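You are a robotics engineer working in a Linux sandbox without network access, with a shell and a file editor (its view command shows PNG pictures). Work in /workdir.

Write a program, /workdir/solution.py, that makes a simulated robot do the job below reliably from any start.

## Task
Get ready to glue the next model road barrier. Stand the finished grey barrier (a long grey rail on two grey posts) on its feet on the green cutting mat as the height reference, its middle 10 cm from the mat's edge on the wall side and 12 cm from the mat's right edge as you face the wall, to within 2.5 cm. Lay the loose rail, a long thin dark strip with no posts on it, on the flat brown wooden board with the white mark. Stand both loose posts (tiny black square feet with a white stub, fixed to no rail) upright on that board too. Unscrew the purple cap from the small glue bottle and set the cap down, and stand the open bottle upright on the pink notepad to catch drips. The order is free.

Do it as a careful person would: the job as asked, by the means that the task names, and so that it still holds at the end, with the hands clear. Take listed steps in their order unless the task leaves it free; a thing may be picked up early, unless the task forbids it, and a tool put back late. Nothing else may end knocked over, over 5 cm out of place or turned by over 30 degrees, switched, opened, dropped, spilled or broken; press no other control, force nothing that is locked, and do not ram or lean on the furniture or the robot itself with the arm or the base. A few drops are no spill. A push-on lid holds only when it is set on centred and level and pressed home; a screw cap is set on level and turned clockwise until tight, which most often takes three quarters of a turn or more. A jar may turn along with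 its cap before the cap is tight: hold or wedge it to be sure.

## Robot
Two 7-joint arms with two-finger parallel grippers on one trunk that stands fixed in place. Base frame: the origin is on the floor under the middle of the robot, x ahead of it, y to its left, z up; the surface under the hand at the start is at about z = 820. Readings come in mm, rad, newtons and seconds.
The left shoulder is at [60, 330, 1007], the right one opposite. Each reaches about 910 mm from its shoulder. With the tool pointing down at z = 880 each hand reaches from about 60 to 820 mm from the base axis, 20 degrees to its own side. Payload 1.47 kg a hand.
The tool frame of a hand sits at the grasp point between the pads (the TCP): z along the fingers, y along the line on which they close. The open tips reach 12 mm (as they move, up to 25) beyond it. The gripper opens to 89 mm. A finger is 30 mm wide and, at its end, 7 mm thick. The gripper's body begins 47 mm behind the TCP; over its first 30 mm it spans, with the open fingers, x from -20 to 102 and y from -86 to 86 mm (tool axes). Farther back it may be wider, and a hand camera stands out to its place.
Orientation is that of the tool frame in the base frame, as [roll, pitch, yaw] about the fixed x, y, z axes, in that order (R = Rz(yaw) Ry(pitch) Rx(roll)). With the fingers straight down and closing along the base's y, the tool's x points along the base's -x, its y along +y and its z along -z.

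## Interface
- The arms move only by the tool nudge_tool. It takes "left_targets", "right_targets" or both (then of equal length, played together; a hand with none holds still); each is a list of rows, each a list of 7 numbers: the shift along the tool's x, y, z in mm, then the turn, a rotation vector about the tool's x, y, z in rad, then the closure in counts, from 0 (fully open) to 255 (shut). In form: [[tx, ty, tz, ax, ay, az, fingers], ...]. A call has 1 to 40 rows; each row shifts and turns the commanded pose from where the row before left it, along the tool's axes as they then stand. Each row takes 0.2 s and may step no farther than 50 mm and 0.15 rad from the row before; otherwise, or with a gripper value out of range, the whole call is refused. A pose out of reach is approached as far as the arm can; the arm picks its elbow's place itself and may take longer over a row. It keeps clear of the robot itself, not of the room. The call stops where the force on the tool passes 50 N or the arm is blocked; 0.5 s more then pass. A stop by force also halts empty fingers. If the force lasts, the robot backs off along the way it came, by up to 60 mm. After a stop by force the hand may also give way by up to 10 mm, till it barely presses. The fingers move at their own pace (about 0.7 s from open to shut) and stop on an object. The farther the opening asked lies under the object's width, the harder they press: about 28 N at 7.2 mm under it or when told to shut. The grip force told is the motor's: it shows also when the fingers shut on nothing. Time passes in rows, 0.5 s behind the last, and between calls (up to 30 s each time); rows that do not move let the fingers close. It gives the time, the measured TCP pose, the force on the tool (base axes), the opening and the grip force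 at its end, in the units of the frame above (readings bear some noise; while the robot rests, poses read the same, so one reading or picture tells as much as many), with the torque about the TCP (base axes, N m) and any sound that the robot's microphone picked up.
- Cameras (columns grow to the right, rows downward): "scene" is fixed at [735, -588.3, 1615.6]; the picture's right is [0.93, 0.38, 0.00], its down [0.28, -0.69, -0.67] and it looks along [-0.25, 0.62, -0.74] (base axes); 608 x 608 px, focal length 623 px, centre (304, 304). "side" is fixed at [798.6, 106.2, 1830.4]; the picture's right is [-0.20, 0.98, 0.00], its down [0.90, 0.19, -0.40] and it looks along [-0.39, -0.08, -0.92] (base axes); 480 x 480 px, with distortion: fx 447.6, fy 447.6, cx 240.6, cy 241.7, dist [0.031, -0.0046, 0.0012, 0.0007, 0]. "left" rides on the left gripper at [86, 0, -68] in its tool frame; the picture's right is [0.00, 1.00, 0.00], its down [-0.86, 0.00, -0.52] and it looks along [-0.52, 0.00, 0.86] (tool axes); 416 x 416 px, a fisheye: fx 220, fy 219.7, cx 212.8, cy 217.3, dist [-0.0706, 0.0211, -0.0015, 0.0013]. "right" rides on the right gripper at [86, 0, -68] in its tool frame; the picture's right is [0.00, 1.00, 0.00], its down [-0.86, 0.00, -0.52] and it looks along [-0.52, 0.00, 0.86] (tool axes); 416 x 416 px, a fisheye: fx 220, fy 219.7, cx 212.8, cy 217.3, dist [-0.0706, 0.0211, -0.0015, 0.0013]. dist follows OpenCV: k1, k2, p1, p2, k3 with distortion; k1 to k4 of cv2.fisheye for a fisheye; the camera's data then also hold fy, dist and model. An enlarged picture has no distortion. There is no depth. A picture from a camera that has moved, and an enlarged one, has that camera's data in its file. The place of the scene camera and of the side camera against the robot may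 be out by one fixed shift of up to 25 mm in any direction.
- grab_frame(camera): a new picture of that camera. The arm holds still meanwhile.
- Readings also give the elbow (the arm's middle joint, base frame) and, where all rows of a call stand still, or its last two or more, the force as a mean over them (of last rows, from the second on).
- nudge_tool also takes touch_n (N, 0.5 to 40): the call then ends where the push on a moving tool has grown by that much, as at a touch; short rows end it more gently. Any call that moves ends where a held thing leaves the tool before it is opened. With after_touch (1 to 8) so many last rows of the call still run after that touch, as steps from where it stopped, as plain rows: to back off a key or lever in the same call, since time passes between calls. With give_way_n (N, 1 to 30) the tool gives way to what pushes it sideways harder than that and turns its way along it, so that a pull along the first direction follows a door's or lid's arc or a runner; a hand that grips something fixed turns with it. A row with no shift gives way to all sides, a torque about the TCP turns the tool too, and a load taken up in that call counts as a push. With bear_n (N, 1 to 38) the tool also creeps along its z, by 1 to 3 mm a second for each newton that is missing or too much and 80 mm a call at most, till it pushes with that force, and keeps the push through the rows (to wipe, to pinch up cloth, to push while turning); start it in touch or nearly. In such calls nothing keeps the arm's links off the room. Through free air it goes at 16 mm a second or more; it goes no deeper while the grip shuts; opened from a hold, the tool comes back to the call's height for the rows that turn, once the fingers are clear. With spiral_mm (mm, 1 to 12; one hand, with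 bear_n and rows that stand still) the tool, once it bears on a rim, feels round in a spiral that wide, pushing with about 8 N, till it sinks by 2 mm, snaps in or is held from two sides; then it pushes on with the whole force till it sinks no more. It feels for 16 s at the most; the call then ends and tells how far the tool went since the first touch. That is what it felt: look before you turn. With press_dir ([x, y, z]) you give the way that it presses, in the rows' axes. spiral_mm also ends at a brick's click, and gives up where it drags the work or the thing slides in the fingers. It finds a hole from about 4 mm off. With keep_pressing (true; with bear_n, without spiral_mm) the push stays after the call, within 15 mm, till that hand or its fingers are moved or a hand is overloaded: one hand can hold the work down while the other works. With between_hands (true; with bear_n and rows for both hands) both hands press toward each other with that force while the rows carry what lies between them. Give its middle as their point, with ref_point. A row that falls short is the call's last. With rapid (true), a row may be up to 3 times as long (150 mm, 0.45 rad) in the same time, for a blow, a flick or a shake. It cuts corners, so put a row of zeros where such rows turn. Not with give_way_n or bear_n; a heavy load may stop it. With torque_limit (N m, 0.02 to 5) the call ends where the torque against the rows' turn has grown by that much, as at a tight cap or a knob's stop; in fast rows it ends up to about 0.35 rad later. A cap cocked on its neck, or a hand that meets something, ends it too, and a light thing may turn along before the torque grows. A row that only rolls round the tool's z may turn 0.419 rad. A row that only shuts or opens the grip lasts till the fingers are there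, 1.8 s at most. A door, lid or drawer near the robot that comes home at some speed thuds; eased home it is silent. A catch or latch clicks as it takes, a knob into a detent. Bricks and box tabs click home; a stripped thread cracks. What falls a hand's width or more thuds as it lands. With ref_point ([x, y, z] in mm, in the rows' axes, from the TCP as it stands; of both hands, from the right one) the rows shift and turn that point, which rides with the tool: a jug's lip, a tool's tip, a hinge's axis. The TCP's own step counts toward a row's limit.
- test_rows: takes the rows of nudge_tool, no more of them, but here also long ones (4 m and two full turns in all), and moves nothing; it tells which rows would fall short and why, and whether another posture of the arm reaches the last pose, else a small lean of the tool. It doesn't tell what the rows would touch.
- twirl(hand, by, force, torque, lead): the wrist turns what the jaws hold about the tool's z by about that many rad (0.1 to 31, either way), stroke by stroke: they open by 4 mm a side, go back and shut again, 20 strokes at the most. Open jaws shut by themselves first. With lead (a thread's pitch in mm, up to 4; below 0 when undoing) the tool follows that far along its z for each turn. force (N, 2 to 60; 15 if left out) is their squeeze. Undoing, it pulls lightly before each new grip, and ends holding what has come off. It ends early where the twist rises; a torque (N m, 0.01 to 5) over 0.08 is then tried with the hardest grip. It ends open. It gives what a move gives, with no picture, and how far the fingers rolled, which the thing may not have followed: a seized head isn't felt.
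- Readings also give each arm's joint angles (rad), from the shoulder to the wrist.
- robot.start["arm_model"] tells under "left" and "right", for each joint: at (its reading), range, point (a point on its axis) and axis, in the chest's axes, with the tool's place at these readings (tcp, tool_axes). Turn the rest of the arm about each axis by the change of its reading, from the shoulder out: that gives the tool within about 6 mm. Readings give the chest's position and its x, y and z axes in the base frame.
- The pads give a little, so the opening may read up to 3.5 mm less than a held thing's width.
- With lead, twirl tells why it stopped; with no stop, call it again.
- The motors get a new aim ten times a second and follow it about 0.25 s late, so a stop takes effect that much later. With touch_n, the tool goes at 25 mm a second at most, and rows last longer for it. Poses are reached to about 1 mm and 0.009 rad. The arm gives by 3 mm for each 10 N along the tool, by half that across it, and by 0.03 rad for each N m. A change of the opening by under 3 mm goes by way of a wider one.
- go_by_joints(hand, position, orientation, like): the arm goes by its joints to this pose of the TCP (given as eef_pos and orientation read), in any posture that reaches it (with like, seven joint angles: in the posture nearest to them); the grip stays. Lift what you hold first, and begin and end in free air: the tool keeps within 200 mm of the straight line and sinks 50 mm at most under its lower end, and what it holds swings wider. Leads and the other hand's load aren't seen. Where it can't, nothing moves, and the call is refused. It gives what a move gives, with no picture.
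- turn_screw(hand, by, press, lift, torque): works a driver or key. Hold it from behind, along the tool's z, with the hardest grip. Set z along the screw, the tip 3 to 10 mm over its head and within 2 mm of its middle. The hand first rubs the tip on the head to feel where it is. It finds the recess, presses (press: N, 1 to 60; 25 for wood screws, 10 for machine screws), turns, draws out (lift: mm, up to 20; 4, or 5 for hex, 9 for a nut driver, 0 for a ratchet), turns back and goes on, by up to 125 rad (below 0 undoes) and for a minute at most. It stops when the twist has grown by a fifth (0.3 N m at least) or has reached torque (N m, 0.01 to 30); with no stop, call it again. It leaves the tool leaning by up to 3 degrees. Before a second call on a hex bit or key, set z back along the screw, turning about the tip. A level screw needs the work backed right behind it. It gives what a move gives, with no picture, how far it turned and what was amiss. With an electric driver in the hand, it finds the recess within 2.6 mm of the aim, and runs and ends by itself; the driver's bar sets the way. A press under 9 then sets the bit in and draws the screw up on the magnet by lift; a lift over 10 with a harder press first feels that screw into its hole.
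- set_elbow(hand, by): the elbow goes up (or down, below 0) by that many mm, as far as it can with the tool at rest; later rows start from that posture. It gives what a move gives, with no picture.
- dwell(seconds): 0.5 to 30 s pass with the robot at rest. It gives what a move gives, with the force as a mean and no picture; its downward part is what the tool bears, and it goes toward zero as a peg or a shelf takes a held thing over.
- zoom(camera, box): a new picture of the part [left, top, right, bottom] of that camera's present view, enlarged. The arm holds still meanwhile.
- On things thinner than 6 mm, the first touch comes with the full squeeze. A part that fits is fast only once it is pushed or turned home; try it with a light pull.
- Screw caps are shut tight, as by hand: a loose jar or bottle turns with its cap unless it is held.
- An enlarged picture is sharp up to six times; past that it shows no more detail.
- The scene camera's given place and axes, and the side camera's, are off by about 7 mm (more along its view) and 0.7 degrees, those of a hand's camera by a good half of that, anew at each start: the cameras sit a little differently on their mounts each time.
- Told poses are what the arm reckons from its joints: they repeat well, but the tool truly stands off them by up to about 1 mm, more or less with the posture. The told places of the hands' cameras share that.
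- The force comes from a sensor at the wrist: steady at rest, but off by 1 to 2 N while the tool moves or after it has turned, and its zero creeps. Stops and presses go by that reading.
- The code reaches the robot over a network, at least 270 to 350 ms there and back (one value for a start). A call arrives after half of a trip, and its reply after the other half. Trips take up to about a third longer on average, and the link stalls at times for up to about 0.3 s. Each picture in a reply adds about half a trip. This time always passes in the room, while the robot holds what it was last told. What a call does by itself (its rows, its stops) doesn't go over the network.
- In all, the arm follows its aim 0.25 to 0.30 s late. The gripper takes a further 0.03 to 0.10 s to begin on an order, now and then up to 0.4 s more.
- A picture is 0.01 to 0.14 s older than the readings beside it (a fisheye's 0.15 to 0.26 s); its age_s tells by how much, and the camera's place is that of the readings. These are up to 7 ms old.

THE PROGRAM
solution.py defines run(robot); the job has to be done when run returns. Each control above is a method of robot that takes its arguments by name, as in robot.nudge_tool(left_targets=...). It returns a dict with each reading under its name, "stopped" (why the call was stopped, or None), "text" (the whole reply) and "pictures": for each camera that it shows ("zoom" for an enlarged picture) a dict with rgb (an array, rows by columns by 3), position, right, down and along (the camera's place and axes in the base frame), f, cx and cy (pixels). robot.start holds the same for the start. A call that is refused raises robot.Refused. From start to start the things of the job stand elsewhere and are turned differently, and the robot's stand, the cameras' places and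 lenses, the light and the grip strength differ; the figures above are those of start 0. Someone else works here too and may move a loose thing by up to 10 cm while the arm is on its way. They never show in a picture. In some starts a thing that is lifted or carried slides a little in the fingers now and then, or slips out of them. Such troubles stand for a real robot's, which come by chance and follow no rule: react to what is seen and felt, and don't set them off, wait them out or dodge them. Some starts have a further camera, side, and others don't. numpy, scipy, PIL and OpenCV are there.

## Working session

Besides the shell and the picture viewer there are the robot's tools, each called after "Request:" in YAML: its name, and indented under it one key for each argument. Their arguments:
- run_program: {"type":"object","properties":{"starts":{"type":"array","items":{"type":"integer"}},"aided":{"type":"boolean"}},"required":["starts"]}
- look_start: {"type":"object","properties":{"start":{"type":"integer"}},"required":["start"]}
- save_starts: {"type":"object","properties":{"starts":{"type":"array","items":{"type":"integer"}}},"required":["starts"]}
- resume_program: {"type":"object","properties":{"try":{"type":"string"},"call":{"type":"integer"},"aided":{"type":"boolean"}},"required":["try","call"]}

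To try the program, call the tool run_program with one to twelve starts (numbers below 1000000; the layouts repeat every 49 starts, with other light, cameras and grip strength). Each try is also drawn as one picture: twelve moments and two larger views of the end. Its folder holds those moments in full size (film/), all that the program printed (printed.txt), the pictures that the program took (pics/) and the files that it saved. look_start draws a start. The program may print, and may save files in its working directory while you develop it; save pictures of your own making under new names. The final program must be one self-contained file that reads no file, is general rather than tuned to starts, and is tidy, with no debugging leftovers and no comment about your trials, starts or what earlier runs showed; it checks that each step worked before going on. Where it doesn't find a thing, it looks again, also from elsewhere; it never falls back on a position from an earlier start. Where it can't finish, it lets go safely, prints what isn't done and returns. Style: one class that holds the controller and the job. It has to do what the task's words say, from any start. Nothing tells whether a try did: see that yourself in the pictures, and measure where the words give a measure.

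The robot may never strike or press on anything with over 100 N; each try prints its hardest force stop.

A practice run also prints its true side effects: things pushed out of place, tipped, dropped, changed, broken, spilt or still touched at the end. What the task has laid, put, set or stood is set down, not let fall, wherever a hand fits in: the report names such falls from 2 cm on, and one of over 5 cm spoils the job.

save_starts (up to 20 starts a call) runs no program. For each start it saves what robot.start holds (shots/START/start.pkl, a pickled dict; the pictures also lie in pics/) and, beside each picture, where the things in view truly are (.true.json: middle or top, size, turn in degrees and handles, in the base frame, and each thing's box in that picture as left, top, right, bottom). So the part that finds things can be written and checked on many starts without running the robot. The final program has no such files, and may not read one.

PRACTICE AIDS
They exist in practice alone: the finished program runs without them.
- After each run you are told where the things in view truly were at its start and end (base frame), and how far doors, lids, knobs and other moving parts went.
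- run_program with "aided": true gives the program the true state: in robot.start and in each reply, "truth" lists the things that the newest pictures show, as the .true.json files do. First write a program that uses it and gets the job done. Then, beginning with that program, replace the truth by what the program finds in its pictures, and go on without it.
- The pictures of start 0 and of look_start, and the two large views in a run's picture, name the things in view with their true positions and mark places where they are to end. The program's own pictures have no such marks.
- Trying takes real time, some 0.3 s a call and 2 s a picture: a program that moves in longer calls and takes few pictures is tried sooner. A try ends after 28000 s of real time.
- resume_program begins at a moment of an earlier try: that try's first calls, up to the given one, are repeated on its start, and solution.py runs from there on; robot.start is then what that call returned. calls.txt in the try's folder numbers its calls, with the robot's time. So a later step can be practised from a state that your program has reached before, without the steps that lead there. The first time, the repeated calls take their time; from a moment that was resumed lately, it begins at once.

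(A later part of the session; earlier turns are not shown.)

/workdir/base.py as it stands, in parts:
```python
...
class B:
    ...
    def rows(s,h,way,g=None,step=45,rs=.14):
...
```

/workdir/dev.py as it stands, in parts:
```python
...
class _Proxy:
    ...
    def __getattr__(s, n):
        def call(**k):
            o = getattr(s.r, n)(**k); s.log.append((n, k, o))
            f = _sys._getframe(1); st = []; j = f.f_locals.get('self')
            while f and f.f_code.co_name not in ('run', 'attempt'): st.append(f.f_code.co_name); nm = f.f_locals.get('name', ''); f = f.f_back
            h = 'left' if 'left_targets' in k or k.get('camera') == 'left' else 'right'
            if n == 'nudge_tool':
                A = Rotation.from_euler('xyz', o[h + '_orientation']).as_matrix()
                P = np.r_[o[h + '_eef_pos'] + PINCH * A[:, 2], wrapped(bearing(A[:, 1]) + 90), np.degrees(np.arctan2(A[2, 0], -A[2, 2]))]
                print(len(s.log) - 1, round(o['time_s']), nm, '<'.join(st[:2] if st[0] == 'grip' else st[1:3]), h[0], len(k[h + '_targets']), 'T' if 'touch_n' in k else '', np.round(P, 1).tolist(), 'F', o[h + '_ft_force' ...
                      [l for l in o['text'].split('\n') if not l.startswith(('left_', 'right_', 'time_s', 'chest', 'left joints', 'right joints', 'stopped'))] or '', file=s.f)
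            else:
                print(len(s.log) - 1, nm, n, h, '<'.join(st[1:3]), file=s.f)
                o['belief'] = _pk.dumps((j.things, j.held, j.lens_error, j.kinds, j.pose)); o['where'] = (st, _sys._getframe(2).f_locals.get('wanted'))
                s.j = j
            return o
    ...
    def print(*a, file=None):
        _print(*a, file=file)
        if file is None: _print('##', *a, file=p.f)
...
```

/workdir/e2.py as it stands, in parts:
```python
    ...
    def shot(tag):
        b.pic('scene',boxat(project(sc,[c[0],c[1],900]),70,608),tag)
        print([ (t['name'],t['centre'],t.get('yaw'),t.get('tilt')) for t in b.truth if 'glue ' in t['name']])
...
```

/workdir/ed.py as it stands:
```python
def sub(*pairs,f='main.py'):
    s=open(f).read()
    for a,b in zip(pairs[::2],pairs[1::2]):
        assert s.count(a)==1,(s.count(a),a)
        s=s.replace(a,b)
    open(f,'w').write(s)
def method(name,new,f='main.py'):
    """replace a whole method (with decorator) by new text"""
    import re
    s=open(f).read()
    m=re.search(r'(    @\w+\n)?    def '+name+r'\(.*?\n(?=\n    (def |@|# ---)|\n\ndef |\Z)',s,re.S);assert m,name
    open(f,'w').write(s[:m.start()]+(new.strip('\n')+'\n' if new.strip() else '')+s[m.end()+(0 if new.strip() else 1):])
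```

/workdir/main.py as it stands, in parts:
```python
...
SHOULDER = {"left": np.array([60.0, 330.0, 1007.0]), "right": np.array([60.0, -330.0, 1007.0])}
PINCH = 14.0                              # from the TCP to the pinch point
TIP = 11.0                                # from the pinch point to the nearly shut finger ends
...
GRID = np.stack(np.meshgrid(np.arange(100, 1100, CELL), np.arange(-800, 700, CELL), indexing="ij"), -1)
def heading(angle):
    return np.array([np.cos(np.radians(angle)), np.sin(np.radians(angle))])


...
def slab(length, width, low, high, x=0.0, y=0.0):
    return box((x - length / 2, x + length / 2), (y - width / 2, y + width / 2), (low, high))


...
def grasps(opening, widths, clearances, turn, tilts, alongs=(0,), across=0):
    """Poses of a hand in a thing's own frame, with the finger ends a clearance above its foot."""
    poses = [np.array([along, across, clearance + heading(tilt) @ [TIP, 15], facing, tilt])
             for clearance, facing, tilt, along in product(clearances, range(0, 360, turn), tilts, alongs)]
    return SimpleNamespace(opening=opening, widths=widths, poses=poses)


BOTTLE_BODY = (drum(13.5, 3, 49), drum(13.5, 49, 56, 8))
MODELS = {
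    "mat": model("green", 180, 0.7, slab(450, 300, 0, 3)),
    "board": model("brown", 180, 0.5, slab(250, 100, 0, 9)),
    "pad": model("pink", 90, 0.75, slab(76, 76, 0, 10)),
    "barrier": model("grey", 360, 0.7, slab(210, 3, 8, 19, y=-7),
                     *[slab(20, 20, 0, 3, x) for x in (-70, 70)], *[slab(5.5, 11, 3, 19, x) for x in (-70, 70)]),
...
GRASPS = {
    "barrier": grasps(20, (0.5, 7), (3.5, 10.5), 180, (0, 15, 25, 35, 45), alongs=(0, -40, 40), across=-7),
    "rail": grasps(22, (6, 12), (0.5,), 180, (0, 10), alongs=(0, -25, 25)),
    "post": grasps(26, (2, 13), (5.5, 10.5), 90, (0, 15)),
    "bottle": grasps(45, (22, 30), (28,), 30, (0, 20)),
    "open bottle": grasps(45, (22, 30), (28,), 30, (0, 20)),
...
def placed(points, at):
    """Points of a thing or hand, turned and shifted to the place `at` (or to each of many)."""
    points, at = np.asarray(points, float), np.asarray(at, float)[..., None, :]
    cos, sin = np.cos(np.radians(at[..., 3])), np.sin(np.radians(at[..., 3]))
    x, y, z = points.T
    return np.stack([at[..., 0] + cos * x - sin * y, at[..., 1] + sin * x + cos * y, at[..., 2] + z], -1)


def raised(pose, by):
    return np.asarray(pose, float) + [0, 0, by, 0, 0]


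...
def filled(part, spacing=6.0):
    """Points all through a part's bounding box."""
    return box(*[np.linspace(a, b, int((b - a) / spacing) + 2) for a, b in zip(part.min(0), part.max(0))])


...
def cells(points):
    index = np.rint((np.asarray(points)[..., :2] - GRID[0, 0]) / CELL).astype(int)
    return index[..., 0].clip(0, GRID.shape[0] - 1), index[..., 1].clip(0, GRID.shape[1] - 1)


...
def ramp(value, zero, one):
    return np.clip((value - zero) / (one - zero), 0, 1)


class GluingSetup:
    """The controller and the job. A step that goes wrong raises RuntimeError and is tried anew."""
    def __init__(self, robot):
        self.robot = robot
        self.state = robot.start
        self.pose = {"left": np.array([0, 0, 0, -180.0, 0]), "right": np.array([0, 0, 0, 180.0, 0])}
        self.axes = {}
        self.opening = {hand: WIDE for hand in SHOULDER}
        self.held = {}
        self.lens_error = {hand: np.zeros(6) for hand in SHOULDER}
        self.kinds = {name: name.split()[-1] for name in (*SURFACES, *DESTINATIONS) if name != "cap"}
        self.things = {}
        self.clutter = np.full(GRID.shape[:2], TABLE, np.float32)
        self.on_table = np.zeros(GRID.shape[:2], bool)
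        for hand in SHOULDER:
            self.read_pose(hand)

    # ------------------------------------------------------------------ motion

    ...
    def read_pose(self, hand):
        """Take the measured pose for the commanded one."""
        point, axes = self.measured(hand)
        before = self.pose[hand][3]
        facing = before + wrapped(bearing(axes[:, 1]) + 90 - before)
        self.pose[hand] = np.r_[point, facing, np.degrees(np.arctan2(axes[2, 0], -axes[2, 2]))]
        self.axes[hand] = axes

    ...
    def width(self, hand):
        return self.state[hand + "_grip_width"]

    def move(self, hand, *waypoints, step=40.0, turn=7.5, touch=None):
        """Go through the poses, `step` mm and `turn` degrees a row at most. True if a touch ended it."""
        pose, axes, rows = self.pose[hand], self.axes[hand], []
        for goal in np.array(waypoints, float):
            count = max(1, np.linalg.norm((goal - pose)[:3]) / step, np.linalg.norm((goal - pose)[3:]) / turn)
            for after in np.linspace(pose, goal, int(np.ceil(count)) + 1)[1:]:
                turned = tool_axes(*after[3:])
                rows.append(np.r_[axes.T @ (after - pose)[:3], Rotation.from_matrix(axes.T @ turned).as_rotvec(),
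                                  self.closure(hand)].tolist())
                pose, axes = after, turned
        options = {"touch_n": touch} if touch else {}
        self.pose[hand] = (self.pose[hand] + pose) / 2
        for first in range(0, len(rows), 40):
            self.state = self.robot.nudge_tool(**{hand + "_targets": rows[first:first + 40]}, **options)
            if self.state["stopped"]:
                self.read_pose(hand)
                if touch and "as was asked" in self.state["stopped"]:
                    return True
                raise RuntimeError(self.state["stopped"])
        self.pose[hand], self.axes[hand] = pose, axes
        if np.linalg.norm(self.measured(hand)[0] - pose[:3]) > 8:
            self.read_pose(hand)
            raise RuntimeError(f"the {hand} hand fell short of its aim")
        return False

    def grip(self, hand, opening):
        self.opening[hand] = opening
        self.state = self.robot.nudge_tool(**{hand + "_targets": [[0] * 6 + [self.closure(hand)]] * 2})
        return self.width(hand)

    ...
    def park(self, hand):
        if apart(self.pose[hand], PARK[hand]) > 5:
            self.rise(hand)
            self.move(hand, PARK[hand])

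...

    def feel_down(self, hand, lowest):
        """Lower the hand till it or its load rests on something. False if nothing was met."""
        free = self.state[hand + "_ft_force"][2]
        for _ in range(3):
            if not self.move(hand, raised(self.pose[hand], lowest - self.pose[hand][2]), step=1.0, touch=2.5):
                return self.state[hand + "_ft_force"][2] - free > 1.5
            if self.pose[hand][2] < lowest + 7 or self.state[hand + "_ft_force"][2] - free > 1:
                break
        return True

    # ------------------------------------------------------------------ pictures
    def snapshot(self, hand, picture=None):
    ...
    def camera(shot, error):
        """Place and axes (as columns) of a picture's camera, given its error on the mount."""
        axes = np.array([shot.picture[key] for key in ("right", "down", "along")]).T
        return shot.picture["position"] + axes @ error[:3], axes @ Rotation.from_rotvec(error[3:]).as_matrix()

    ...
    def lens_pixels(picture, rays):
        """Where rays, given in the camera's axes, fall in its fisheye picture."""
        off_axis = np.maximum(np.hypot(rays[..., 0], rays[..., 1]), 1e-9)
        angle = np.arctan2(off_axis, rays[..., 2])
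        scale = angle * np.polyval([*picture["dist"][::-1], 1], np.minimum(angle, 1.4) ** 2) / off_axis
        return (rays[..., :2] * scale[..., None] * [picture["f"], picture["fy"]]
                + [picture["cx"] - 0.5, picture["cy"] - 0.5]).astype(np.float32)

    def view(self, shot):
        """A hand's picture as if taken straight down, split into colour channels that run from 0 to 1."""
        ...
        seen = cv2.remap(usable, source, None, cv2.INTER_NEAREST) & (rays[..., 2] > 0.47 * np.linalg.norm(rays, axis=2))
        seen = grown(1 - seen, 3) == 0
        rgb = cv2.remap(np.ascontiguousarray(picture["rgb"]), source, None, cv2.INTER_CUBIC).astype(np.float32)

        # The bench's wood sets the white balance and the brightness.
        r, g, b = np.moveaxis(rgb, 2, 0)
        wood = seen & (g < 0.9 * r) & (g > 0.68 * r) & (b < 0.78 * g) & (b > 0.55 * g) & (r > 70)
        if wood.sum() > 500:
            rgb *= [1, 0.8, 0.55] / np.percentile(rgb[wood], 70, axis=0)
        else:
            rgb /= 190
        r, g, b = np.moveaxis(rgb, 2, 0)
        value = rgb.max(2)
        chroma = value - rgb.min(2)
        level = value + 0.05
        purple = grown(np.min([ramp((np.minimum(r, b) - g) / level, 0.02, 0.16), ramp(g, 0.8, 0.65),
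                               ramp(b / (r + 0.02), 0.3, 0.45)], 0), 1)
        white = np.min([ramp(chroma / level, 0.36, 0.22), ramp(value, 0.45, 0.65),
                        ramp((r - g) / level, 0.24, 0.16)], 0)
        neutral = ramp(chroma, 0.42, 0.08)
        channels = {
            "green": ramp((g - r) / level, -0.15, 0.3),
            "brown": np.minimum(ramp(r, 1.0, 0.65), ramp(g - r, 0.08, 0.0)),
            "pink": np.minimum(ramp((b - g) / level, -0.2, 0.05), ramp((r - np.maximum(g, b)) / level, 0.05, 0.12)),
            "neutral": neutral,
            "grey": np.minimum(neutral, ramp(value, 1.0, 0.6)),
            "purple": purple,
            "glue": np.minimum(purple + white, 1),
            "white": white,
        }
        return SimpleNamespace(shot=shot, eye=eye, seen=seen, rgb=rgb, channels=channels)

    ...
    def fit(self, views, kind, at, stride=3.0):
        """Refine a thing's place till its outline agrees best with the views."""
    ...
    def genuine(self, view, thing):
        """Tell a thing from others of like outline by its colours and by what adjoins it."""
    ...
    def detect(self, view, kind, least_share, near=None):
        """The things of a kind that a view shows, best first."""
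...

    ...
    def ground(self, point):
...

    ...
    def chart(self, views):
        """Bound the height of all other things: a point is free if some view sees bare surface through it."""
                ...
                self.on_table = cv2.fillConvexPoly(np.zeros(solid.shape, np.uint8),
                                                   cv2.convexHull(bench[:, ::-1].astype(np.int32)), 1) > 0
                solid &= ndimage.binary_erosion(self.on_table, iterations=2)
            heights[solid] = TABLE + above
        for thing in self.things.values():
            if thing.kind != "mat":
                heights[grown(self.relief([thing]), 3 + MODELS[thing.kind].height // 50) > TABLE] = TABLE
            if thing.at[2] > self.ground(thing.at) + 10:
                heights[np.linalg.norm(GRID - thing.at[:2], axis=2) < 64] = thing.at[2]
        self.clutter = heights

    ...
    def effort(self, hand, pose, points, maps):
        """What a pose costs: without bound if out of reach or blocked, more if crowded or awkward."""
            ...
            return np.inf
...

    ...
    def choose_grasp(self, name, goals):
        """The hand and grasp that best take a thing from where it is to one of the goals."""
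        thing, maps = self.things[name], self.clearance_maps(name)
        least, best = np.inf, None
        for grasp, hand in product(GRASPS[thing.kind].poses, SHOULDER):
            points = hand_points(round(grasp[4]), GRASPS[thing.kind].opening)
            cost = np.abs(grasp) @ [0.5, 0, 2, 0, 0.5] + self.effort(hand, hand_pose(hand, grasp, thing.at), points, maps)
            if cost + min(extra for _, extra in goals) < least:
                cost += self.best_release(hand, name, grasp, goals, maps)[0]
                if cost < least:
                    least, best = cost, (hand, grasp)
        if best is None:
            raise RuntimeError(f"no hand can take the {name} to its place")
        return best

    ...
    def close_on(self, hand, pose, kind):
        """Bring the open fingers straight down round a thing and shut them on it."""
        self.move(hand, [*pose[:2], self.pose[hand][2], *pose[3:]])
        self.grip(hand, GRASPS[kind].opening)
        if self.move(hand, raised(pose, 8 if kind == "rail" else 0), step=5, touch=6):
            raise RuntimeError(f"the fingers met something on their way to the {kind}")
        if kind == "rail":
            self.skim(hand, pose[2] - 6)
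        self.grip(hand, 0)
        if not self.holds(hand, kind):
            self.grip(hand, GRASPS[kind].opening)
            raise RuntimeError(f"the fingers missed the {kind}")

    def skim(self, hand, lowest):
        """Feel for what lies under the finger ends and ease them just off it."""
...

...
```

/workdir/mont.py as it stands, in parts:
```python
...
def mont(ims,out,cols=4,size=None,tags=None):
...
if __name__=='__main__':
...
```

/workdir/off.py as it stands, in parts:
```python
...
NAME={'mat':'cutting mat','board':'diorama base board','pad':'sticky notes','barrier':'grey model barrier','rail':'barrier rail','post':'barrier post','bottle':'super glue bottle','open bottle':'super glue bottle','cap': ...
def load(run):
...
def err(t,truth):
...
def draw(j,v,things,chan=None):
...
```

```bash
cd /workdir && cat > p3.py <<'E'
from ed import *
sub('''                rows.append(np.r_[axes.T @ (after - pose)[:3], Rotation.from_matrix(axes.T @ turned).as_rotvec(),
''','''                shift = (after - pose)[:3] - PINCH * (turned - axes)[:, 2]
                rows.append(np.r_[axes.T @ shift, Rotation.from_matrix(axes.T @ turned).as_rotvec(),
''',
'''        self.move(hand, [*pose[:2], self.pose[hand][2], *pose[3:]])
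''','''        self.read_pose(hand)
        self.move(hand, [*pose[:2], self.pose[hand][2], *pose[3:]])
''')
E
python p3.py
cat >> off.py <<'E'
def at_call(run,n,L=None):
    """controller with the belief it had at picture call n, and the view"""
    L=L or pickle.load(open(run+'/log.pkl','rb'));j=M.GluingSetup(SimpleNamespace(start=L[0][2]))
    j.state=[o for _,_,o in L[:n+1] if 'left_eef_pos' in o][-1];_,k,o=L[n];h=k['camera']
    j.things,j.held,j.lens_error,j.kinds,j.pose=pickle.loads(o['belief']);j.clutter,j.on_table=pickle.load(open(run+'/chart.pkl','rb'))
    j.robot.grab_frame=lambda camera:o;j.truth=o.get('truth',[]);j.hand=h;j.where,j.wanted=o['where']
    return j,j.view(j.snapshot(h))
E
cat > v.py <<'E'
"""v.py run call[:name] ... : show view, channel and fit"""
from off import *
ims=[];tags=[]
for a in sys.argv[1:]:
    if not a[0].isdigit(): run=a;L=pickle.load(open(run+'/log.pkl','rb'));continue
    n,*name=a.split(':');j,v=at_call(run,int(n),L);name=name[0] if name else j.wanted;t=j.things[name];f=j.fit([v],t.kind,t.at)
    print(n,name,t.at,'->',f.at,round(f.score,2),round(f.share,2),j.genuine(v,f),'err',err(f,j.truth))
    ims+=[v.shot.picture['rgb'],draw(j,v,[]),draw(j,v,[f],M.MODELS[t.kind].colour)];tags+=[n,'',name]
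mont(ims,'my/a.png',3 if len(ims)<7 else 6,420 if len(ims)<7 else 300,tags)
E
python v.py runs/006_start0 92 51 27 20
cat > e5.py <<'E'

def run(robot):
    j=GluingSetup(robot); j.park('right'); h='left'
    def rail():
        o=robot.grab_frame(camera='left'); t=[t for t in o['truth'] if t['name']=='barrier rail'][0]; print('rail',t['centre'],t['yaw'],t['tilt']); return t
    j.move(h,[380,60,930,-90,0]); 
    for n,(pose,pt) in enumerate((([380,175,900,-90,0],[380,178,852]),([380,110,880,-90,-15],[380,178,852]))):
        j.move(h,pose); s=j.snapshot(h); e,A=j.camera(s,np.zeros(6)); u,v=j.lens_pixels(s.picture,(np.array(pt)-e)@A)
        z=robot.zoom(camera=h,box=[int(u-34),int(v-34),int(u+34),int(v+34)])['pictures']['zoom']['rgb']; cv2.imwrite(f'z{n}.png',z[...,::-1])
    j.move(h,[380,200,920,-90,0])
    for press in (0,1.5,3.5):
        t=rail(); p=np.array([*t['centre'][:2],868,t['yaw'],0.]); j.grip(h,18); j.move(h,raised(p,30)); j.read_pose(h); j.move(h,p,step=8)
        j.move(h,raised(p,-12),step=1,touch=2.5); j.move(h,raised(j.pose[h],-press))
        for w in (14,10.5,7,0): j.grip(h,w)
        j.move(h,raised(j.pose[h],8+press),step=3); rail(); j.move(h,raised(j.pose[h],-7),step=3); j.grip(h,18); j.move(h,raised(p,40))
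E
cat main.py e5.py dev.py > solution.py; sed -i 's/j = f.f_locals.get(.self.)/j = f.f_locals.get("self") or s.j/' dev.py solution.py; sed -i 's/st = \[\];/st = []; nm = "";/; s/if st\[0\] ==/if st[:1] ==/; s/st\[:1\] == .grip./st[:1] == ["grip"]/' dev.py solution.py
```

```text
92 board [489.1  52.5 820.   90.7] -> [496.   48.5 820.   92.7] 0.46 0.68 True err [ 6.  -1.5]
51 rail [377.9 281.3 847.1  90.2] -> [377.8 282.5 847.1  90.2] 0.92 1.0 True err [-2.2  2.5]
27 mat [715.4  -0.5 820.   90. ] -> [714.5  -1.  820.   90.2] 0.98 0.33 True err [-0.5 -1. ]
20 barrier [ 323.1 -226.8  820.   270. ] -> [ 323.1 -227.8  820.   269.8] 0.87 0.93 True err [ 0.1 -0.8]
```

View /workdir/my/a.png

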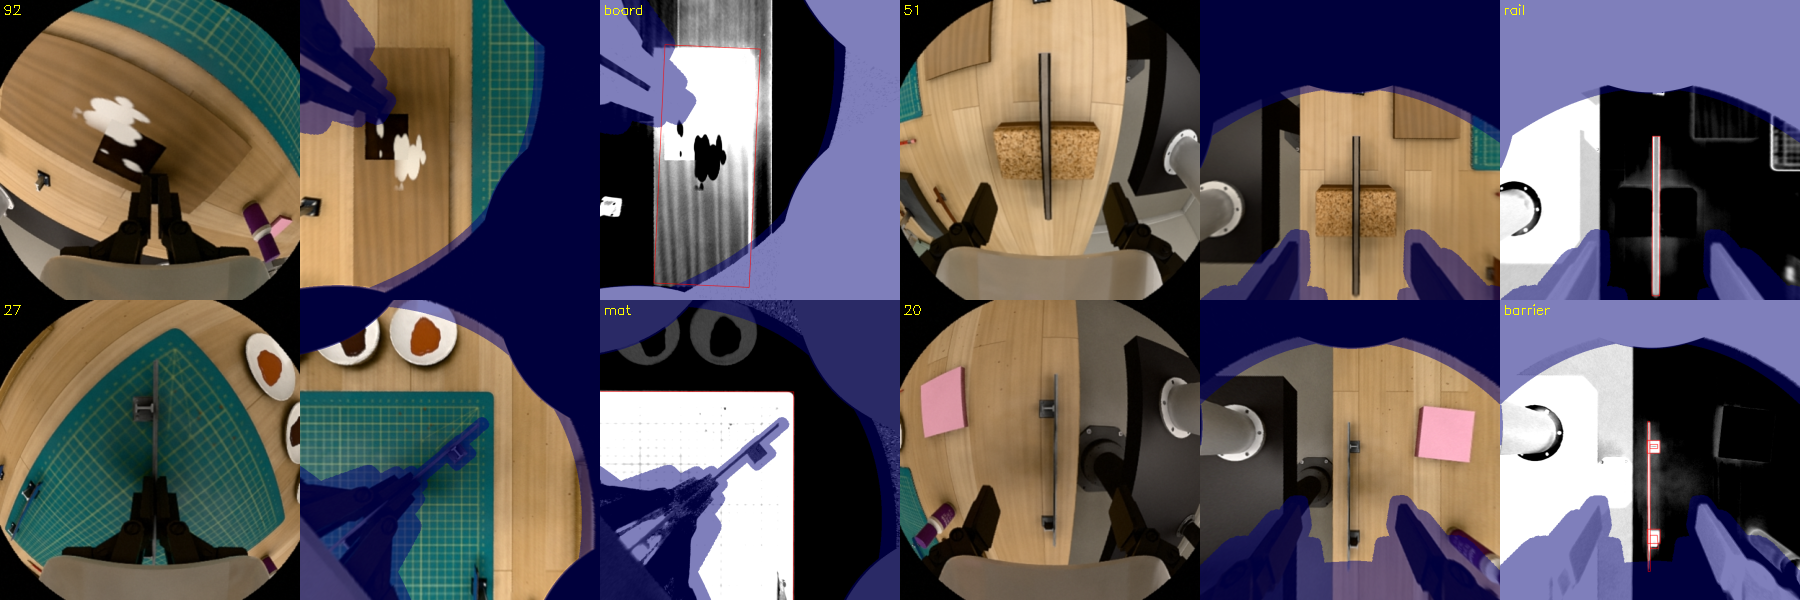

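Request:
run_program:
  starts: [0]
  aided: true

```text
start 0: the program crashed; ended at 33 s after 20 calls; force stops 0; side effects: none; picture: runs/007_start0/film.png
truly, at the start (base frame, mm): grey model barrier middle [323.0, -227.0, 829.0], turned -90.0 degrees; cutting mat middle [715.0, 0.0, 821.0], turned -90.0 degrees; barrier rail middle [380.0, 280.0, 852.0], turned -90.0 degrees; diorama base board middle [490.0, 50.0, 824.0], turned -90.0 degrees; super glue bottle middle [480.0, -160.0, 862.0], turned -90.0 degrees; sticky notes middle [460.0, -316.0, 825.0], turned -84.0 degrees; barrier post middle [386.0, 95.0, 829.0], turned 98.0 degrees; barrier post middle [391.0, -20.0, 829.0], turned 118.0 degrees; super glue cap middle [480.0, -160.0, 892.0], turned -90.0 degrees; pigment dish middle [600.0, -290.0, 826.0], turned -90.0 degrees; sanding block middle [380.0, 280.0, 835.0], turned 0.0 degrees; primer spray button middle [630.0, -585.0, 972.0], slid to -0.0 (shut 0.0, open 3.0); scouring sponge middle [630.0, -480.0, 836.0]; brown paint dish middle [690.0, -290.0, 826.0], turned -90.0 degrees; red paint brush middle [680.0, -360.0, 825.0], turned 0.0 degrees; black pigment brush middle [680.0, -395.0, 825.0], turned 0.0 degrees
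truly, at the end (base frame, mm): grey model barrier middle [323.0, -227.0, 829.0], turned -90.0 degrees; cutting mat middle [715.0, 0.0, 821.0], turned -90.0 degrees; barrier rail middle [380.0, 280.0, 852.0], turned -90.0 degrees; diorama base board middle [490.0, 50.0, 824.0], turned -90.0 degrees; super glue bottle middle [480.0, -160.0, 862.0], turned -90.0 degrees; sticky notes middle [460.0, -316.0, 825.0], turned -84.0 degrees; barrier post middle [386.0, 95.0, 829.0], turned 98.0 degrees; barrier post middle [391.0, -20.0, 829.0], turned 118.0 degrees; sanding block middle [380.0, 280.0, 835.0], turned 0.0 degrees; rusty model barrier middle [600.0, 460.0, 829.0], turned -90.0 degrees; super glue cap middle [480.0, -160.0, 892.0], turned -90.0 degrees; primer spray button middle [630.0, -585.0, 972.0], slid to -0.0 (shut 0.0, open 3.0); pencil middle [690.0, 265.0, 824.0], turned 2.0 degrees; pigment dish middle [600.0, -290.0, 826.0], turned -90.0 degrees; scouring sponge middle [630.0, -480.0, 836.0]; primer can middle [630.0, -585.0, 891.0], turned -90.0 degrees
truly, parts that move: primer spray button slides from 0 (shut) to 3 (open) mm: -0 at the start, -0 to -0 on the way, -0 at the end
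rail [380.0, 280.0, 852.0] -90.0 0
Traceback (most recent call last):
  File "solution.py", line 1019, in run
    try: _run(p)
         ~~~~^^^
  File "solution.py", line 986, in run
    j.move(h,raised(j.pose[h],8+press),step=3); rail(); j.move(h,raised(j.pose[h],-7),step=3); j.grip(h,18); j.move(h,raised(p,40))
    ~~~~~~^^^^^^^^^^^^^^^^^^^^^^^^^^^^^^^^^^^^
  File "solution.py", line 252, in move
    raise RuntimeError(self.state["stopped"])
RuntimeError: stopped in row 3 (left hand): the held thing left the tool; the commanded pose is now the measured one
```

```bash
cd /workdir && tail -13 runs/007_start0/trace.txt | cut -c1-200; python -c "
import cv2;from mont import mont
mont([cv2.imread(f'runs/007_start0/z{i}.png')[...,::-1] for i in (0,1)],'my/a.png',2,500)"
```

```text
9 16   l 3  [379.7, 199.9, 919.5, -90.1, 0.2] F [0.6, -0.4, -0.4] w 88.7 0.1  
10  grab_frame left 
## rail [380.0, 280.0, 852.0] -90.0 0
11 18  grip l 2  [380.0, 199.8, 919.7, -90.0, 0.0] F [0.3, -0.3, -0.3] w 17.7 0.0  
12 20   l 3  [379.9, 280.3, 898.9, -90.0, 0.1] F [0.5, -0.4, -0.2] w 17.7 0.0  
13 21   l 4  [380.0, 280.5, 867.9, -90.0, -0.0] F [0.5, -0.7, -0.1] w 17.7 0.2  
14 24   l 12 T [380.0, 280.0, 861.2, -90.0, 0.0] F [0.1, 0.3, 0.4] w 17.7 0.0 stopped in row 10 (left hand): touch 
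15 25   l 1  [380.0, 280.0, 861.2, -90.0, 0.0] F [0.1, 0.2, 0.1] w 17.7 0.1  
16 26  grip l 2  [380.0, 279.9, 861.2, -90.0, 0.0] F [-0.1, 0.3, 0.0] w 13.7 0.1  
17 28  grip l 2  [380.0, 280.0, 861.2, -90.0, 0.0] F [0.0, 0.2, 0.0] w 10.8 0.1  
18 29  grip l 2  [380.9, 279.8, 863.6, -90.0, -0.3] F [0.3, -0.4, 4.3] w 8.0 0.0  
19 31  grip l 2  [380.3, 280.0, 863.1, -90.0, -0.2] F [-1.4, 0.5, 6.1] w 0.0 22.0  
20 32   l 3  [379.8, 280.0, 866.5, -90.0, -0.3] F [-0.1, 0.1, 0.0] w 0.0 22.5 stopped in row 3 (left hand): the held thing left the tool; the commanded pose is now the measured one 
```

View /workdir/my/a.png

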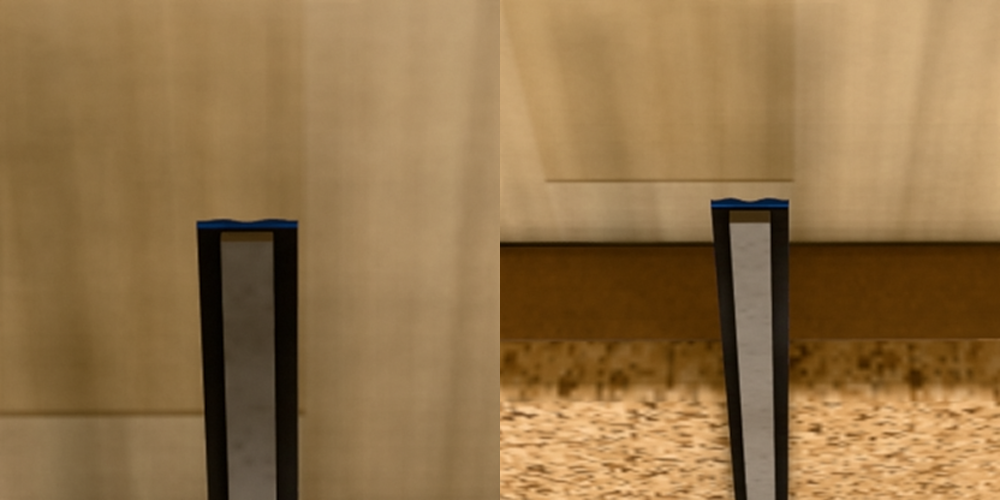

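```bash
cd /workdir && cat > e5.py <<'E'

def run(robot):
    j=GluingSetup(robot); j.park('right'); h='left'
    def rail():
        o=robot.grab_frame(camera='left'); t=[t for t in o['truth'] if t['name']=='barrier rail'][0]; print('rail',t['centre'],t['yaw'],t['tilt'],j.width(h)); return t
    p=np.array([380,228,857,-90,0.]); j.move(h,raised(p,50)); j.grip(h,22); j.move(h,p,step=10); j.grip(h,0); rail()
    j.move(h,raised(p,15),step=8); rail(); q=np.array([470,-2,845,-90,0.]); j.move(h,raised(q,27),q,step=20); rail()
    j.move(h,raised(q,-12),step=1,touch=2.5); rail(); j.grip(h,22); j.move(h,raised(q,40))
    for press,tilt,ws in ((2,0,(7,0)),(5,0,(7,0)),(8,0,(0,)),(2,15,(7,0)),(5,15,(0,))):
        t=rail(); p=np.array([*t['centre'][:2],849,t['yaw'],tilt]); j.grip(h,18); j.move(h,raised(p,30)); j.read_pose(h); j.move(h,p,step=8)
        j.move(h,raised(p,-14),step=1,touch=2.5); j.move(h,raised(j.pose[h],-press),step=2)
        for w in ws: j.grip(h,w)
        try: j.move(h,raised(j.pose[h],8+press),step=3)
        except RuntimeError as e: print(e)
        rail(); j.move(h,raised(p,-5),step=3); j.grip(h,18); j.move(h,raised(p,40))
E
cat main.py e5.py dev.py > solution.py
```

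```text
(no output)
```

Request:
run_program:
  starts: [0]
  aided: true

```text
start 0: the program crashed; ended at 15 s after 6 calls; force stops 0; side effects: rail is still touched; picture: runs/008_start0/film.png
truly, at the start (base frame, mm): grey model barrier middle [323.0, -227.0, 829.0], turned -90.0 degrees; cutting mat middle [715.0, 0.0, 821.0], turned -90.0 degrees; barrier rail middle [380.0, 280.0, 852.0], turned -90.0 degrees; diorama base board middle [490.0, 50.0, 824.0], turned -90.0 degrees; super glue bottle middle [480.0, -160.0, 862.0], turned -90.0 degrees; sticky notes middle [460.0, -316.0, 825.0], turned -84.0 degrees; barrier post middle [386.0, 95.0, 829.0], turned 98.0 degrees; barrier post middle [391.0, -20.0, 829.0], turned 118.0 degrees; super glue cap middle [480.0, -160.0, 892.0], turned -90.0 degrees; pigment dish middle [600.0, -290.0, 826.0], turned -90.0 degrees; sanding block middle [380.0, 280.0, 835.0], turned 0.0 degrees; primer spray button middle [630.0, -585.0, 972.0], slid to -0.0 (shut 0.0, open 3.0); scouring sponge middle [630.0, -480.0, 836.0]; brown paint dish middle [690.0, -290.0, 826.0], turned -90.0 degrees; red paint brush middle [680.0, -360.0, 825.0], turned 0.0 degrees; black pigment brush middle [680.0, -395.0, 825.0], turned 0.0 degrees
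truly, at the end (base frame, mm): grey model barrier middle [323.0, -227.0, 829.0], turned -90.0 degrees; cutting mat middle [715.0, 0.0, 821.0], turned -90.0 degrees; barrier rail middle [380.0, 280.0, 852.0], turned -90.0 degrees; diorama base board middle [490.0, 50.0, 824.0], turned -90.0 degrees; super glue bottle middle [480.0, -160.0, 862.0], turned -90.0 degrees; sticky notes middle [460.0, -316.0, 825.0], turned -84.0 degrees; barrier post middle [386.0, 95.0, 829.0], turned 98.0 degrees; barrier post middle [391.0, -20.0, 829.0], turned 118.0 degrees; sanding block middle [380.0, 280.0, 835.0], turned 0.0 degrees; super glue cap middle [480.0, -160.0, 892.0], turned -90.0 degrees; primer spray button middle [630.0, -585.0, 972.0], slid to -0.0 (shut 0.0, open 3.0); pencil middle [690.0, 265.0, 824.0], turned 2.0 degrees; pigment dish middle [600.0, -290.0, 826.0], turned -90.0 degrees; rusty model barrier middle [600.0, 460.0, 829.0], turned -90.0 degrees; scouring sponge middle [630.0, -480.0, 836.0]; primer can middle [630.0, -585.0, 891.0], turned -90.0 degrees
truly, parts that move: primer spray button slides from 0 (shut) to 3 (open) mm: -0 at the start, -0 to -0 on the way, -0 at the end
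Traceback (most recent call last):
  File "solution.py", line 1019, in run
    try: _run(p)
         ~~~~^^^
  File "solution.py", line 977, in run
    p=np.array([380,228,857,-90,0.]); j.move(h,raised(p,50)); j.grip(h,22); j.move(h,p,step=10); j.grip(h,0); rail()
                                                                                                              ~~~~^^
  File "solution.py", line 976, in rail
    o=robot.grab_frame(camera='left'); t=[t for t in o['truth'] if t['name']=='barrier rail'][0]; print('rail',t['centre'],t['yaw'],t['tilt'],j.width(h)); return t
  File "solution.py", line 1006, in call
    o['belief'] = _pk.dumps((j.things, j.held, j.lens_error, j.kinds, j.pose)); o['where'] = (st, _sys._getframe(2).f_locals.get('wanted'))
                             ^^^^^^^^
AttributeError: 'function' object has no attribute 'things'

During handling of the above exception, another exception occurred:

Traceback (most recent call last):
  File "solution.py", line 1020, in run
    finally: p.save(); print = _print
             ~~~~~~^^
  File "solution.py", line 1011, in save
    s.f.close(); _pk.dump(s.log, open('log.pkl', 'wb')); _pk.dump((s.j.clutter, s.j.on_table), open('chart.pkl', 'wb'))
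                                                                   ^^^^^^^^^^^
AttributeError: 'function' object has no attribute 'clutter'
```

```bash
cd /workdir && grep -E "grip| T |##" runs/008_start0/trace.txt | cut -c1-150
```

```text
3 11  grip l 2  [379.7, 228.4, 907.1, -90.0, -0.3] F [0.3, -0.3, -0.4] w 21.7 0.1  
5 15  grip l 2  [379.9, 228.5, 857.2, -90.0, -0.3] F [0.4, -0.4, -0.2] w 10.4 28.0  
```

```bash
cd /workdir && sed -i 's/j = f.f_locals.get("self") or s.j/j = f.f_locals.get("self") or f.f_locals.get("j")/' dev.py && cat main.py e5.py dev.py > solution.py
```

```text
(no output)
```

Request:
run_program:
  starts: [0]
  aided: true

```text
start 0: the program ran to its end; ended at 126 s after 77 calls; force stops 0; side effects: none; picture: runs/009_start0/film.png
truly, at the start (base frame, mm): grey model barrier middle [323.0, -227.0, 829.0], turned -90.0 degrees; cutting mat middle [715.0, 0.0, 821.0], turned -90.0 degrees; barrier rail middle [380.0, 280.0, 852.0], turned -90.0 degrees; diorama base board middle [490.0, 50.0, 824.0], turned -90.0 degrees; super glue bottle middle [480.0, -160.0, 862.0], turned -90.0 degrees; sticky notes middle [460.0, -316.0, 825.0], turned -84.0 degrees; barrier post middle [386.0, 95.0, 829.0], turned 98.0 degrees; barrier post middle [391.0, -20.0, 829.0], turned 118.0 degrees; super glue cap middle [480.0, -160.0, 892.0], turned -90.0 degrees; pigment dish middle [600.0, -290.0, 826.0], turned -90.0 degrees; sanding block middle [380.0, 280.0, 835.0], turned 0.0 degrees; primer spray button middle [630.0, -585.0, 972.0], slid to -0.0 (shut 0.0, open 3.0); scouring sponge middle [630.0, -480.0, 836.0]; brown paint dish middle [690.0, -290.0, 826.0], turned -90.0 degrees; red paint brush middle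 [680.0, -360.0, 825.0], turned 0.0 degrees; black pigment brush middle [680.0, -395.0, 825.0], turned 0.0 degrees
truly, at the end (base frame, mm): grey model barrier middle [323.0, -227.0, 829.0], turned -90.0 degrees; cutting mat middle [715.0, 0.0, 821.0], turned -90.0 degrees; barrier rail middle [469.0, 51.0, 831.0], turned -91.0 degrees; diorama base board middle [498.0, 48.0, 824.0], turned -91.0 degrees; super glue bottle middle [480.0, -160.0, 862.0], turned -90.0 degrees; sticky notes middle [460.0, -316.0, 825.0], turned -84.0 degrees; barrier post middle [386.0, 95.0, 829.0], turned 98.0 degrees; barrier post middle [391.0, -20.0, 829.0], turned 118.0 degrees; super glue cap middle [480.0, -160.0, 892.0], turned -90.0 degrees; glued barrier rail middle [690.0, 59.0, 836.0], turned -106.0 degrees; glued barrier post middle [680.0, -9.0, 832.0], turned -100.0 degrees; sanding block middle [380.0, 280.0, 835.0], turned 0.0 degrees; glued barrier post middle [716.0, 125.0, 832.0], turned -106.0 degrees; pencil middle [690.0, 265.0, 824.0], turned 2.0 degrees; pigment dish middle [600.0, -290.0, 826.0], turned -90.0 degrees; scouring sponge middle [630.0, -480.0, 836.0]
truly, parts that move: primer spray button slides from 0 (shut) to 3 (open) mm: -0 at the start, -0 to -0 on the way, -0 at the end
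rail [380.0, 280.0, 852.0] -90.0 0 10.4
rail [380.0, 280.0, 867.0] -90.0 0 10.4
rail [470.0, 50.0, 839.0] -90.0 0 10.4
rail [470.0, 50.0, 834.0] -90.0 0 10.4
rail [470.0, 49.0, 831.0] -90.0 0 22.0
stopped in row 4 (left hand): the held thing left the tool; the commanded pose is now the measured one
rail [470.0, 51.0, 831.0] -90.0 0 0.0
rail [470.0, 51.0, 831.0] -90.0 0 18.1
stopped in row 5 (left hand): the held thing left the tool; the commanded pose is now the measured one
rail [470.0, 51.0, 831.0] -90.0 0 0.0
rail [470.0, 51.0, 831.0] -90.0 0 18.1
stopped in row 6 (left hand): the held thing left the tool; the commanded pose is now the measured one
rail [469.0, 53.0, 831.0] -90.0 0 0.0
rail [469.0, 53.0, 831.0] -90.0 0 18.1
rail [469.0, 53.0, 839.0] -91.0 0 9.7
rail [469.0, 52.0, 831.0] -91.0 0 17.7
rail [469.0, 52.0, 839.0] -91.0 0 9.7
```

```bash
cd /workdir && grep -E "grip| T |##" runs/009_start0/trace.txt | cut -c1-150
```

```text
3 11  grip l 2  [379.8, 228.3, 907.1, -90.0, -0.2] F [0.4, -0.3, -0.4] w 21.7 0.0  
5 15  grip l 2  [380.1, 228.4, 856.9, -90.0, -0.3] F [0.4, -0.4, -0.2] w 10.4 27.9  
## rail [380.0, 280.0, 852.0] -90.0 0 10.4
## rail [380.0, 280.0, 867.0] -90.0 0 10.4
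## rail [470.0, 50.0, 839.0] -90.0 0 10.4
11 24   l 12 T [469.9, -1.8, 839.9, -90.0, -0.0] F [0.2, 0.0, 0.3] w 10.4 28.4 stopped in row 8 (left hand): touch 
## rail [470.0, 50.0, 834.0] -90.0 0 10.4
13 26  grip l 2  [469.9, -1.8, 840.1, -90.0, -0.0] F [0.2, -0.1, 0.4] w 22.0 0.1  
## rail [470.0, 49.0, 831.0] -90.0 0 22.0
16 29  grip l 2  [469.4, -1.7, 884.9, -90.0, -0.0] F [-0.1, 0.3, -0.1] w 18.1 0.2  
19 35   l 14 T [470.0, 49.3, 840.1, -90.0, -0.3] F [0.0, 0.1, 0.6] w 18.4 0.1 stopped in row 11 (left hand): touch 
21 38  grip l 2  [470.9, 48.1, 840.9, -90.0, -0.1] F [-1.1, -0.1, 4.9] w 7.2 0.8  
22 39  grip l 2  [471.3, 48.0, 842.0, -90.0, -0.1] F [0.9, -1.2, 5.9] w 0.0 22.5  
## stopped in row 4 (left hand): the held thing left the tool; the commanded pose is now the measured one
## rail [470.0, 51.0, 831.0] -90.0 0 0.0
26 44  grip l 2  [469.8, 48.5, 845.0, -90.0, -0.2] F [-0.1, -0.2, 0.0] w 18.1 0.1  
## rail [470.0, 51.0, 831.0] -90.0 0 18.1
29 47  grip l 2  [470.5, 48.4, 890.1, -90.0, 0.0] F [-0.1, -0.1, 0.0] w 18.1 0.0  
32 53   l 14 T [470.4, 51.0, 840.1, -90.0, 0.0] F [0.2, 0.1, 0.3] w 18.1 0.1 stopped in row 11 (left hand): touch 
34 56  grip l 2  [471.4, 48.9, 842.1, -89.9, 0.1] F [-1.3, 0.8, 10.7] w 0.0 6.9  
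35 62  grip l 2  [471.7, 48.9, 842.1, -90.0, 0.2] F [-0.3, -0.2, 10.4] w 0.0 6.4  
## stopped in row 5 (left hand): the held thing left the tool; the commanded pose is now the measured one
## rail [470.0, 51.0, 831.0] -90.0 0 0.0
39 67  grip l 2  [469.5, 51.1, 843.8, -90.0, -0.1] F [-0.2, 0.1, -0.1] w 18.1 0.0  
## rail [470.0, 51.0, 831.0] -90.0 0 18.1
42 70  grip l 2  [470.1, 50.8, 889.0, -90.0, 0.0] F [0.2, 0.0, -0.3] w 18.1 0.1  
45 76   l 14 T [469.7, 51.2, 840.1, -90.0, 0.0] F [0.1, 0.3, 0.4] w 18.1 0.1 stopped in row 12 (left hand): touch 
47 80  grip l 2  [471.0, 49.2, 842.0, -90.0, 0.3] F [-2.9, 1.1, 15.3] w 0.0 22.1  
## stopped in row 6 (left hand): the held thing left the tool; the commanded pose is now the measured one
## rail [469.0, 53.0, 831.0] -90.0 0 0.0
51 85  grip l 2  [470.4, 51.3, 844.7, -90.0, 0.1] F [0.0, -0.1, -0.3] w 18.1 0.1  
## rail [469.0, 53.0, 831.0] -90.0 0 18.1
54 88  grip l 2  [470.3, 51.3, 889.0, -89.9, 0.1] F [0.0, 0.1, -0.2] w 18.1 0.2  
57 94   l 14 T [469.5, 52.7, 843.7, -89.9, 15.1] F [-0.2, 0.2, 0.4] w 18.1 0.2 stopped in row 8 (left hand): touch 
59 96  grip l 2  [469.6, 52.6, 843.5, -89.9, 15.1] F [-0.9, -0.6, 3.5] w 9.7 15.3  
60 102  grip l 2  [469.6, 52.6, 843.5, -89.9, 15.1] F [-0.9, -0.4, 3.5] w 9.7 14.8  
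## rail [469.0, 53.0, 839.0] -91.0 0 9.7
64 107  grip l 2  [468.4, 52.5, 844.0, -89.9, 15.0] F [0.0, 0.2, -0.1] w 17.7 0.0  
## rail [469.0, 52.0, 831.0] -91.0 0 17.7
67 111  grip l 2  [468.4, 52.9, 888.5, -89.9, 15.0] F [0.1, -0.1, -0.2] w 17.7 0.1  
70 116   l 14 T [468.9, 52.7, 843.3, -91.0, 14.6] F [-0.2, 0.0, 0.4] w 17.7 0.0 stopped in row 8 (left hand): touch 
72 119  grip l 2  [469.4, 51.9, 843.3, -91.2, 14.8] F [-1.8, 0.8, 9.0] w 9.7 25.6  
## rail [469.0, 52.0, 839.0] -91.0 0 9.7
76 124  grip l 2  [469.2, 51.1, 844.6, -91.2, 15.2] F [0.0, -0.1, -0.1] w 18.4 0.0  
```

```bash
cd /workdir && cat > p4.py <<'E'
from ed import *
sub('''    """Poses of a hand in a thing's own frame, with the finger ends a clearance above its foot."""
    poses = [np.array([along, across, clearance + heading(tilt) @ [TIP, 15], facing, tilt])
             for clearance, facing, tilt, along in product(clearances, range(0, 360, turn), tilts, alongs)]
    return SimpleNamespace(opening=opening, widths=widths, poses=poses)
''','''    """Poses of a hand in a thing's frame, with the finger ends a clearance above its foot, and their costs."""
    options = [(np.array([along, across, clearance + heading(tilt) @ [TIP, 15], facing, tilt]),
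                60 * clearances.index(clearance) + (tilt + abs(along)) / 2)
               for clearance, tilt, along, facing in product(clearances, tilts, alongs, range(0, 360, turn))]
    return SimpleNamespace(opening=opening, widths=widths, options=options)
''',
'grasps(22, (6, 12), (0.5,), 180, (0, 10), alongs=(0, -25, 25))','grasps(22, (6, 12), (-3, 0), 180, (15,), alongs=(0, -60, 60))',
'''        for grasp, hand in product(GRASPS[thing.kind].poses, SHOULDER):
''','''        for (grasp, cost), hand in product(GRASPS[thing.kind].options, SHOULDER):
''',
'cost = np.abs(grasp) @ [0.5, 0, 2, 0, 0.5] + self.effort(','cost += self.effort(',
'''                heights[np.linalg.norm(GRID - thing.at[:2], axis=2) < 64] = thing.at[2]
''','''                heights[cells(placed(filled(PROP, 2), thing.at))] = thing.at[2]
''',
'''MODELS = {''','''PROP = slab(66, 120, -1, 0)               # room left for whatever holds a thing up off the bench
MODELS = {''',
'''        if self.move(hand, raised(pose, 8 if kind == "rail" else 0), step=5, touch=6):
            raise RuntimeError(f"the fingers met something on their way to the {kind}")
        if kind == "rail":
            self.skim(hand, pose[2] - 6)
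''','''        if self.move(hand, raised(pose, 10 if kind == "rail" else 0), step=5, touch=6):
            raise RuntimeError(f"the fingers met something on their way to the {kind}")
        # The thin rail is pinched off a surface only while the finger ends press on that.
        if kind == "rail" and self.feel_down(hand, pose[2] - (4 if pose[2] < self.ground(pose) + 20 else 0)):
            self.move(hand, raised(self.pose[hand], -2))
''',
'''            "brown": np.minimum(ramp(r, 1.0, 0.65), ramp(g - r, 0.08, 0.0)),
''','''            "brown": np.where(wooden > 0, ramp(r / (around + 1e-3), 1.15, 0.85), 0.4),
''',
'''        neutral = ramp(chroma, 0.42, 0.08)
''','''        neutral = ramp(chroma, 0.42, 0.08)
        wooden = (seen & (g < 0.92 * r) & (b < 0.85 * g) & (r > 0.25)).astype(np.float32)
        around = cv2.blur(r * wooden, (41, 41)) / (cv2.blur(wooden, (41, 41)) + 1e-3)
''',
'np.percentile(rgb[wood], 70, axis=0)','np.percentile(rgb[wood], 80, axis=0)')
method('skim','')
method('feel_down','''
    def feel_down(self, hand, lowest):
        """Lower the hand till it or its load rests on something, felt twice over. False if nothing was met."""
        met = np.inf
        while self.move(hand, raised(self.pose[hand], lowest - self.pose[hand][2]), step=1.0, touch=2.5):
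            if self.pose[hand][2] > met - 0.6:
                return True
            met = self.pose[hand][2]
        return met < np.inf
''')
E
python p4.py; cat > t5.py <<'E'
"""fit score of one kind at its true place in all pictures"""
from off import *
kind=sys.argv[1]
for run in sorted(sum((glob.glob(a) for a in sys.argv[2:]),[])):
    j,shots,L=load(run);out=[]
    for s in shots[:40]:
        c=[x for x in s.truth if x['name']==NAME[kind]]
        if not c: continue
        v=j.view(s);t=j.fit([v],kind,[*c[0]['centre'][:2],c[0]['foot_top_z'][0],c[0]['yaw']])
        if t.share>.3:
            d=j.detect(v,kind,.7)
            out.append(f"{s.n}:{t.score:.2f}{'' if j.genuine(v,t) else '!'}"+''.join(f"[F{x.score:.2f}]" for x in d if np.linalg.norm(err(x,s.truth))>20)+('miss' if t.share>.7 and not any(np.linalg.norm(err(x,s.truth))<20 for x in d) else ''))
    print(run,*out)
E
python t5.py board 'runs/00[56]*'; python v.py runs/006_start0 92 47
```

```text
runs/005_start1 0:0.86[F0.65] 0:0.85 3:0.84 5:0.82[F0.59] 7:0.84 9:0.84[F0.63] 11:0.81 14:0.80 16:0.80[F0.62] 18:0.77 20:0.85 22:0.82
runs/005_start13 0:0.86 0:0.79 3:0.76[F0.52] 5:0.74[F0.51] 7:0.67 9:0.76 11:0.62 14:0.68[F0.67] 16:0.80 18:0.77 20:0.58 22:0.85
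runs/005_start19 0:0.52[F0.54] 0:0.76 3:0.77[F0.60] 5:0.84[F0.66] 7:0.80[F0.64] 9:0.75 11:0.63 14:0.79 16:0.86[F0.60] 18:0.81 20:0.86 22:0.80
runs/005_start2 0:0.86 0:0.73 3:0.75 5:0.80 7:0.70 9:0.73 11:0.74 14:0.65 16:0.81 18:0.73 20:0.77 22:0.78
runs/005_start3 0:0.79 0:0.85 3:0.77[F0.60] 5:0.81[F0.68] 7:0.82[F0.61] 9:0.78[F0.57] 11:0.79 14:0.87 16:0.87 18:0.51 20:0.63 22:0.84
runs/005_start9 0:0.72 0:0.23 3:0.77 5:0.63[F0.62] 7:0.83 9:0.79 11:0.80 14:0.76 16:0.32[F0.62] 18:0.50 22:0.69
runs/006_start0 0:0.75 0:0.86 3:0.77[F0.61] 5:0.77 7:0.83[F0.65] 10:0.82[F0.63] 12:0.84 14:0.78 16:0.82 32:0.86 34:0.80 40:0.80[F0.69] 47:0.73[F0.61] 49:0.79 63:0.73[F0.61] 65:0.80 79:0.73[F0.61] 81:0.75 85:0.79 92:0.69[F0.52] 100:0.79 102:0.82[F0.61] 104:0.80 111:0.67 119:0.80 123:0.73 125:0.63[F0.54] 132:0.83 139:0.75[F0.61] 147:0.79[F0.59] 153:0.78[F0.71] 160:0.73[F0.61] 162:0.80
92 board [489.1  52.5 820.   90.7] -> [493.1  49.7 820.   91.3] 0.57 0.66 True err [ 3.1 -0.3]
47 board [490.8  52.1 820.   90.5] -> [489.3  51.2 820.   90.6] 0.8 1.0 True err [-0.7  1.2]
```

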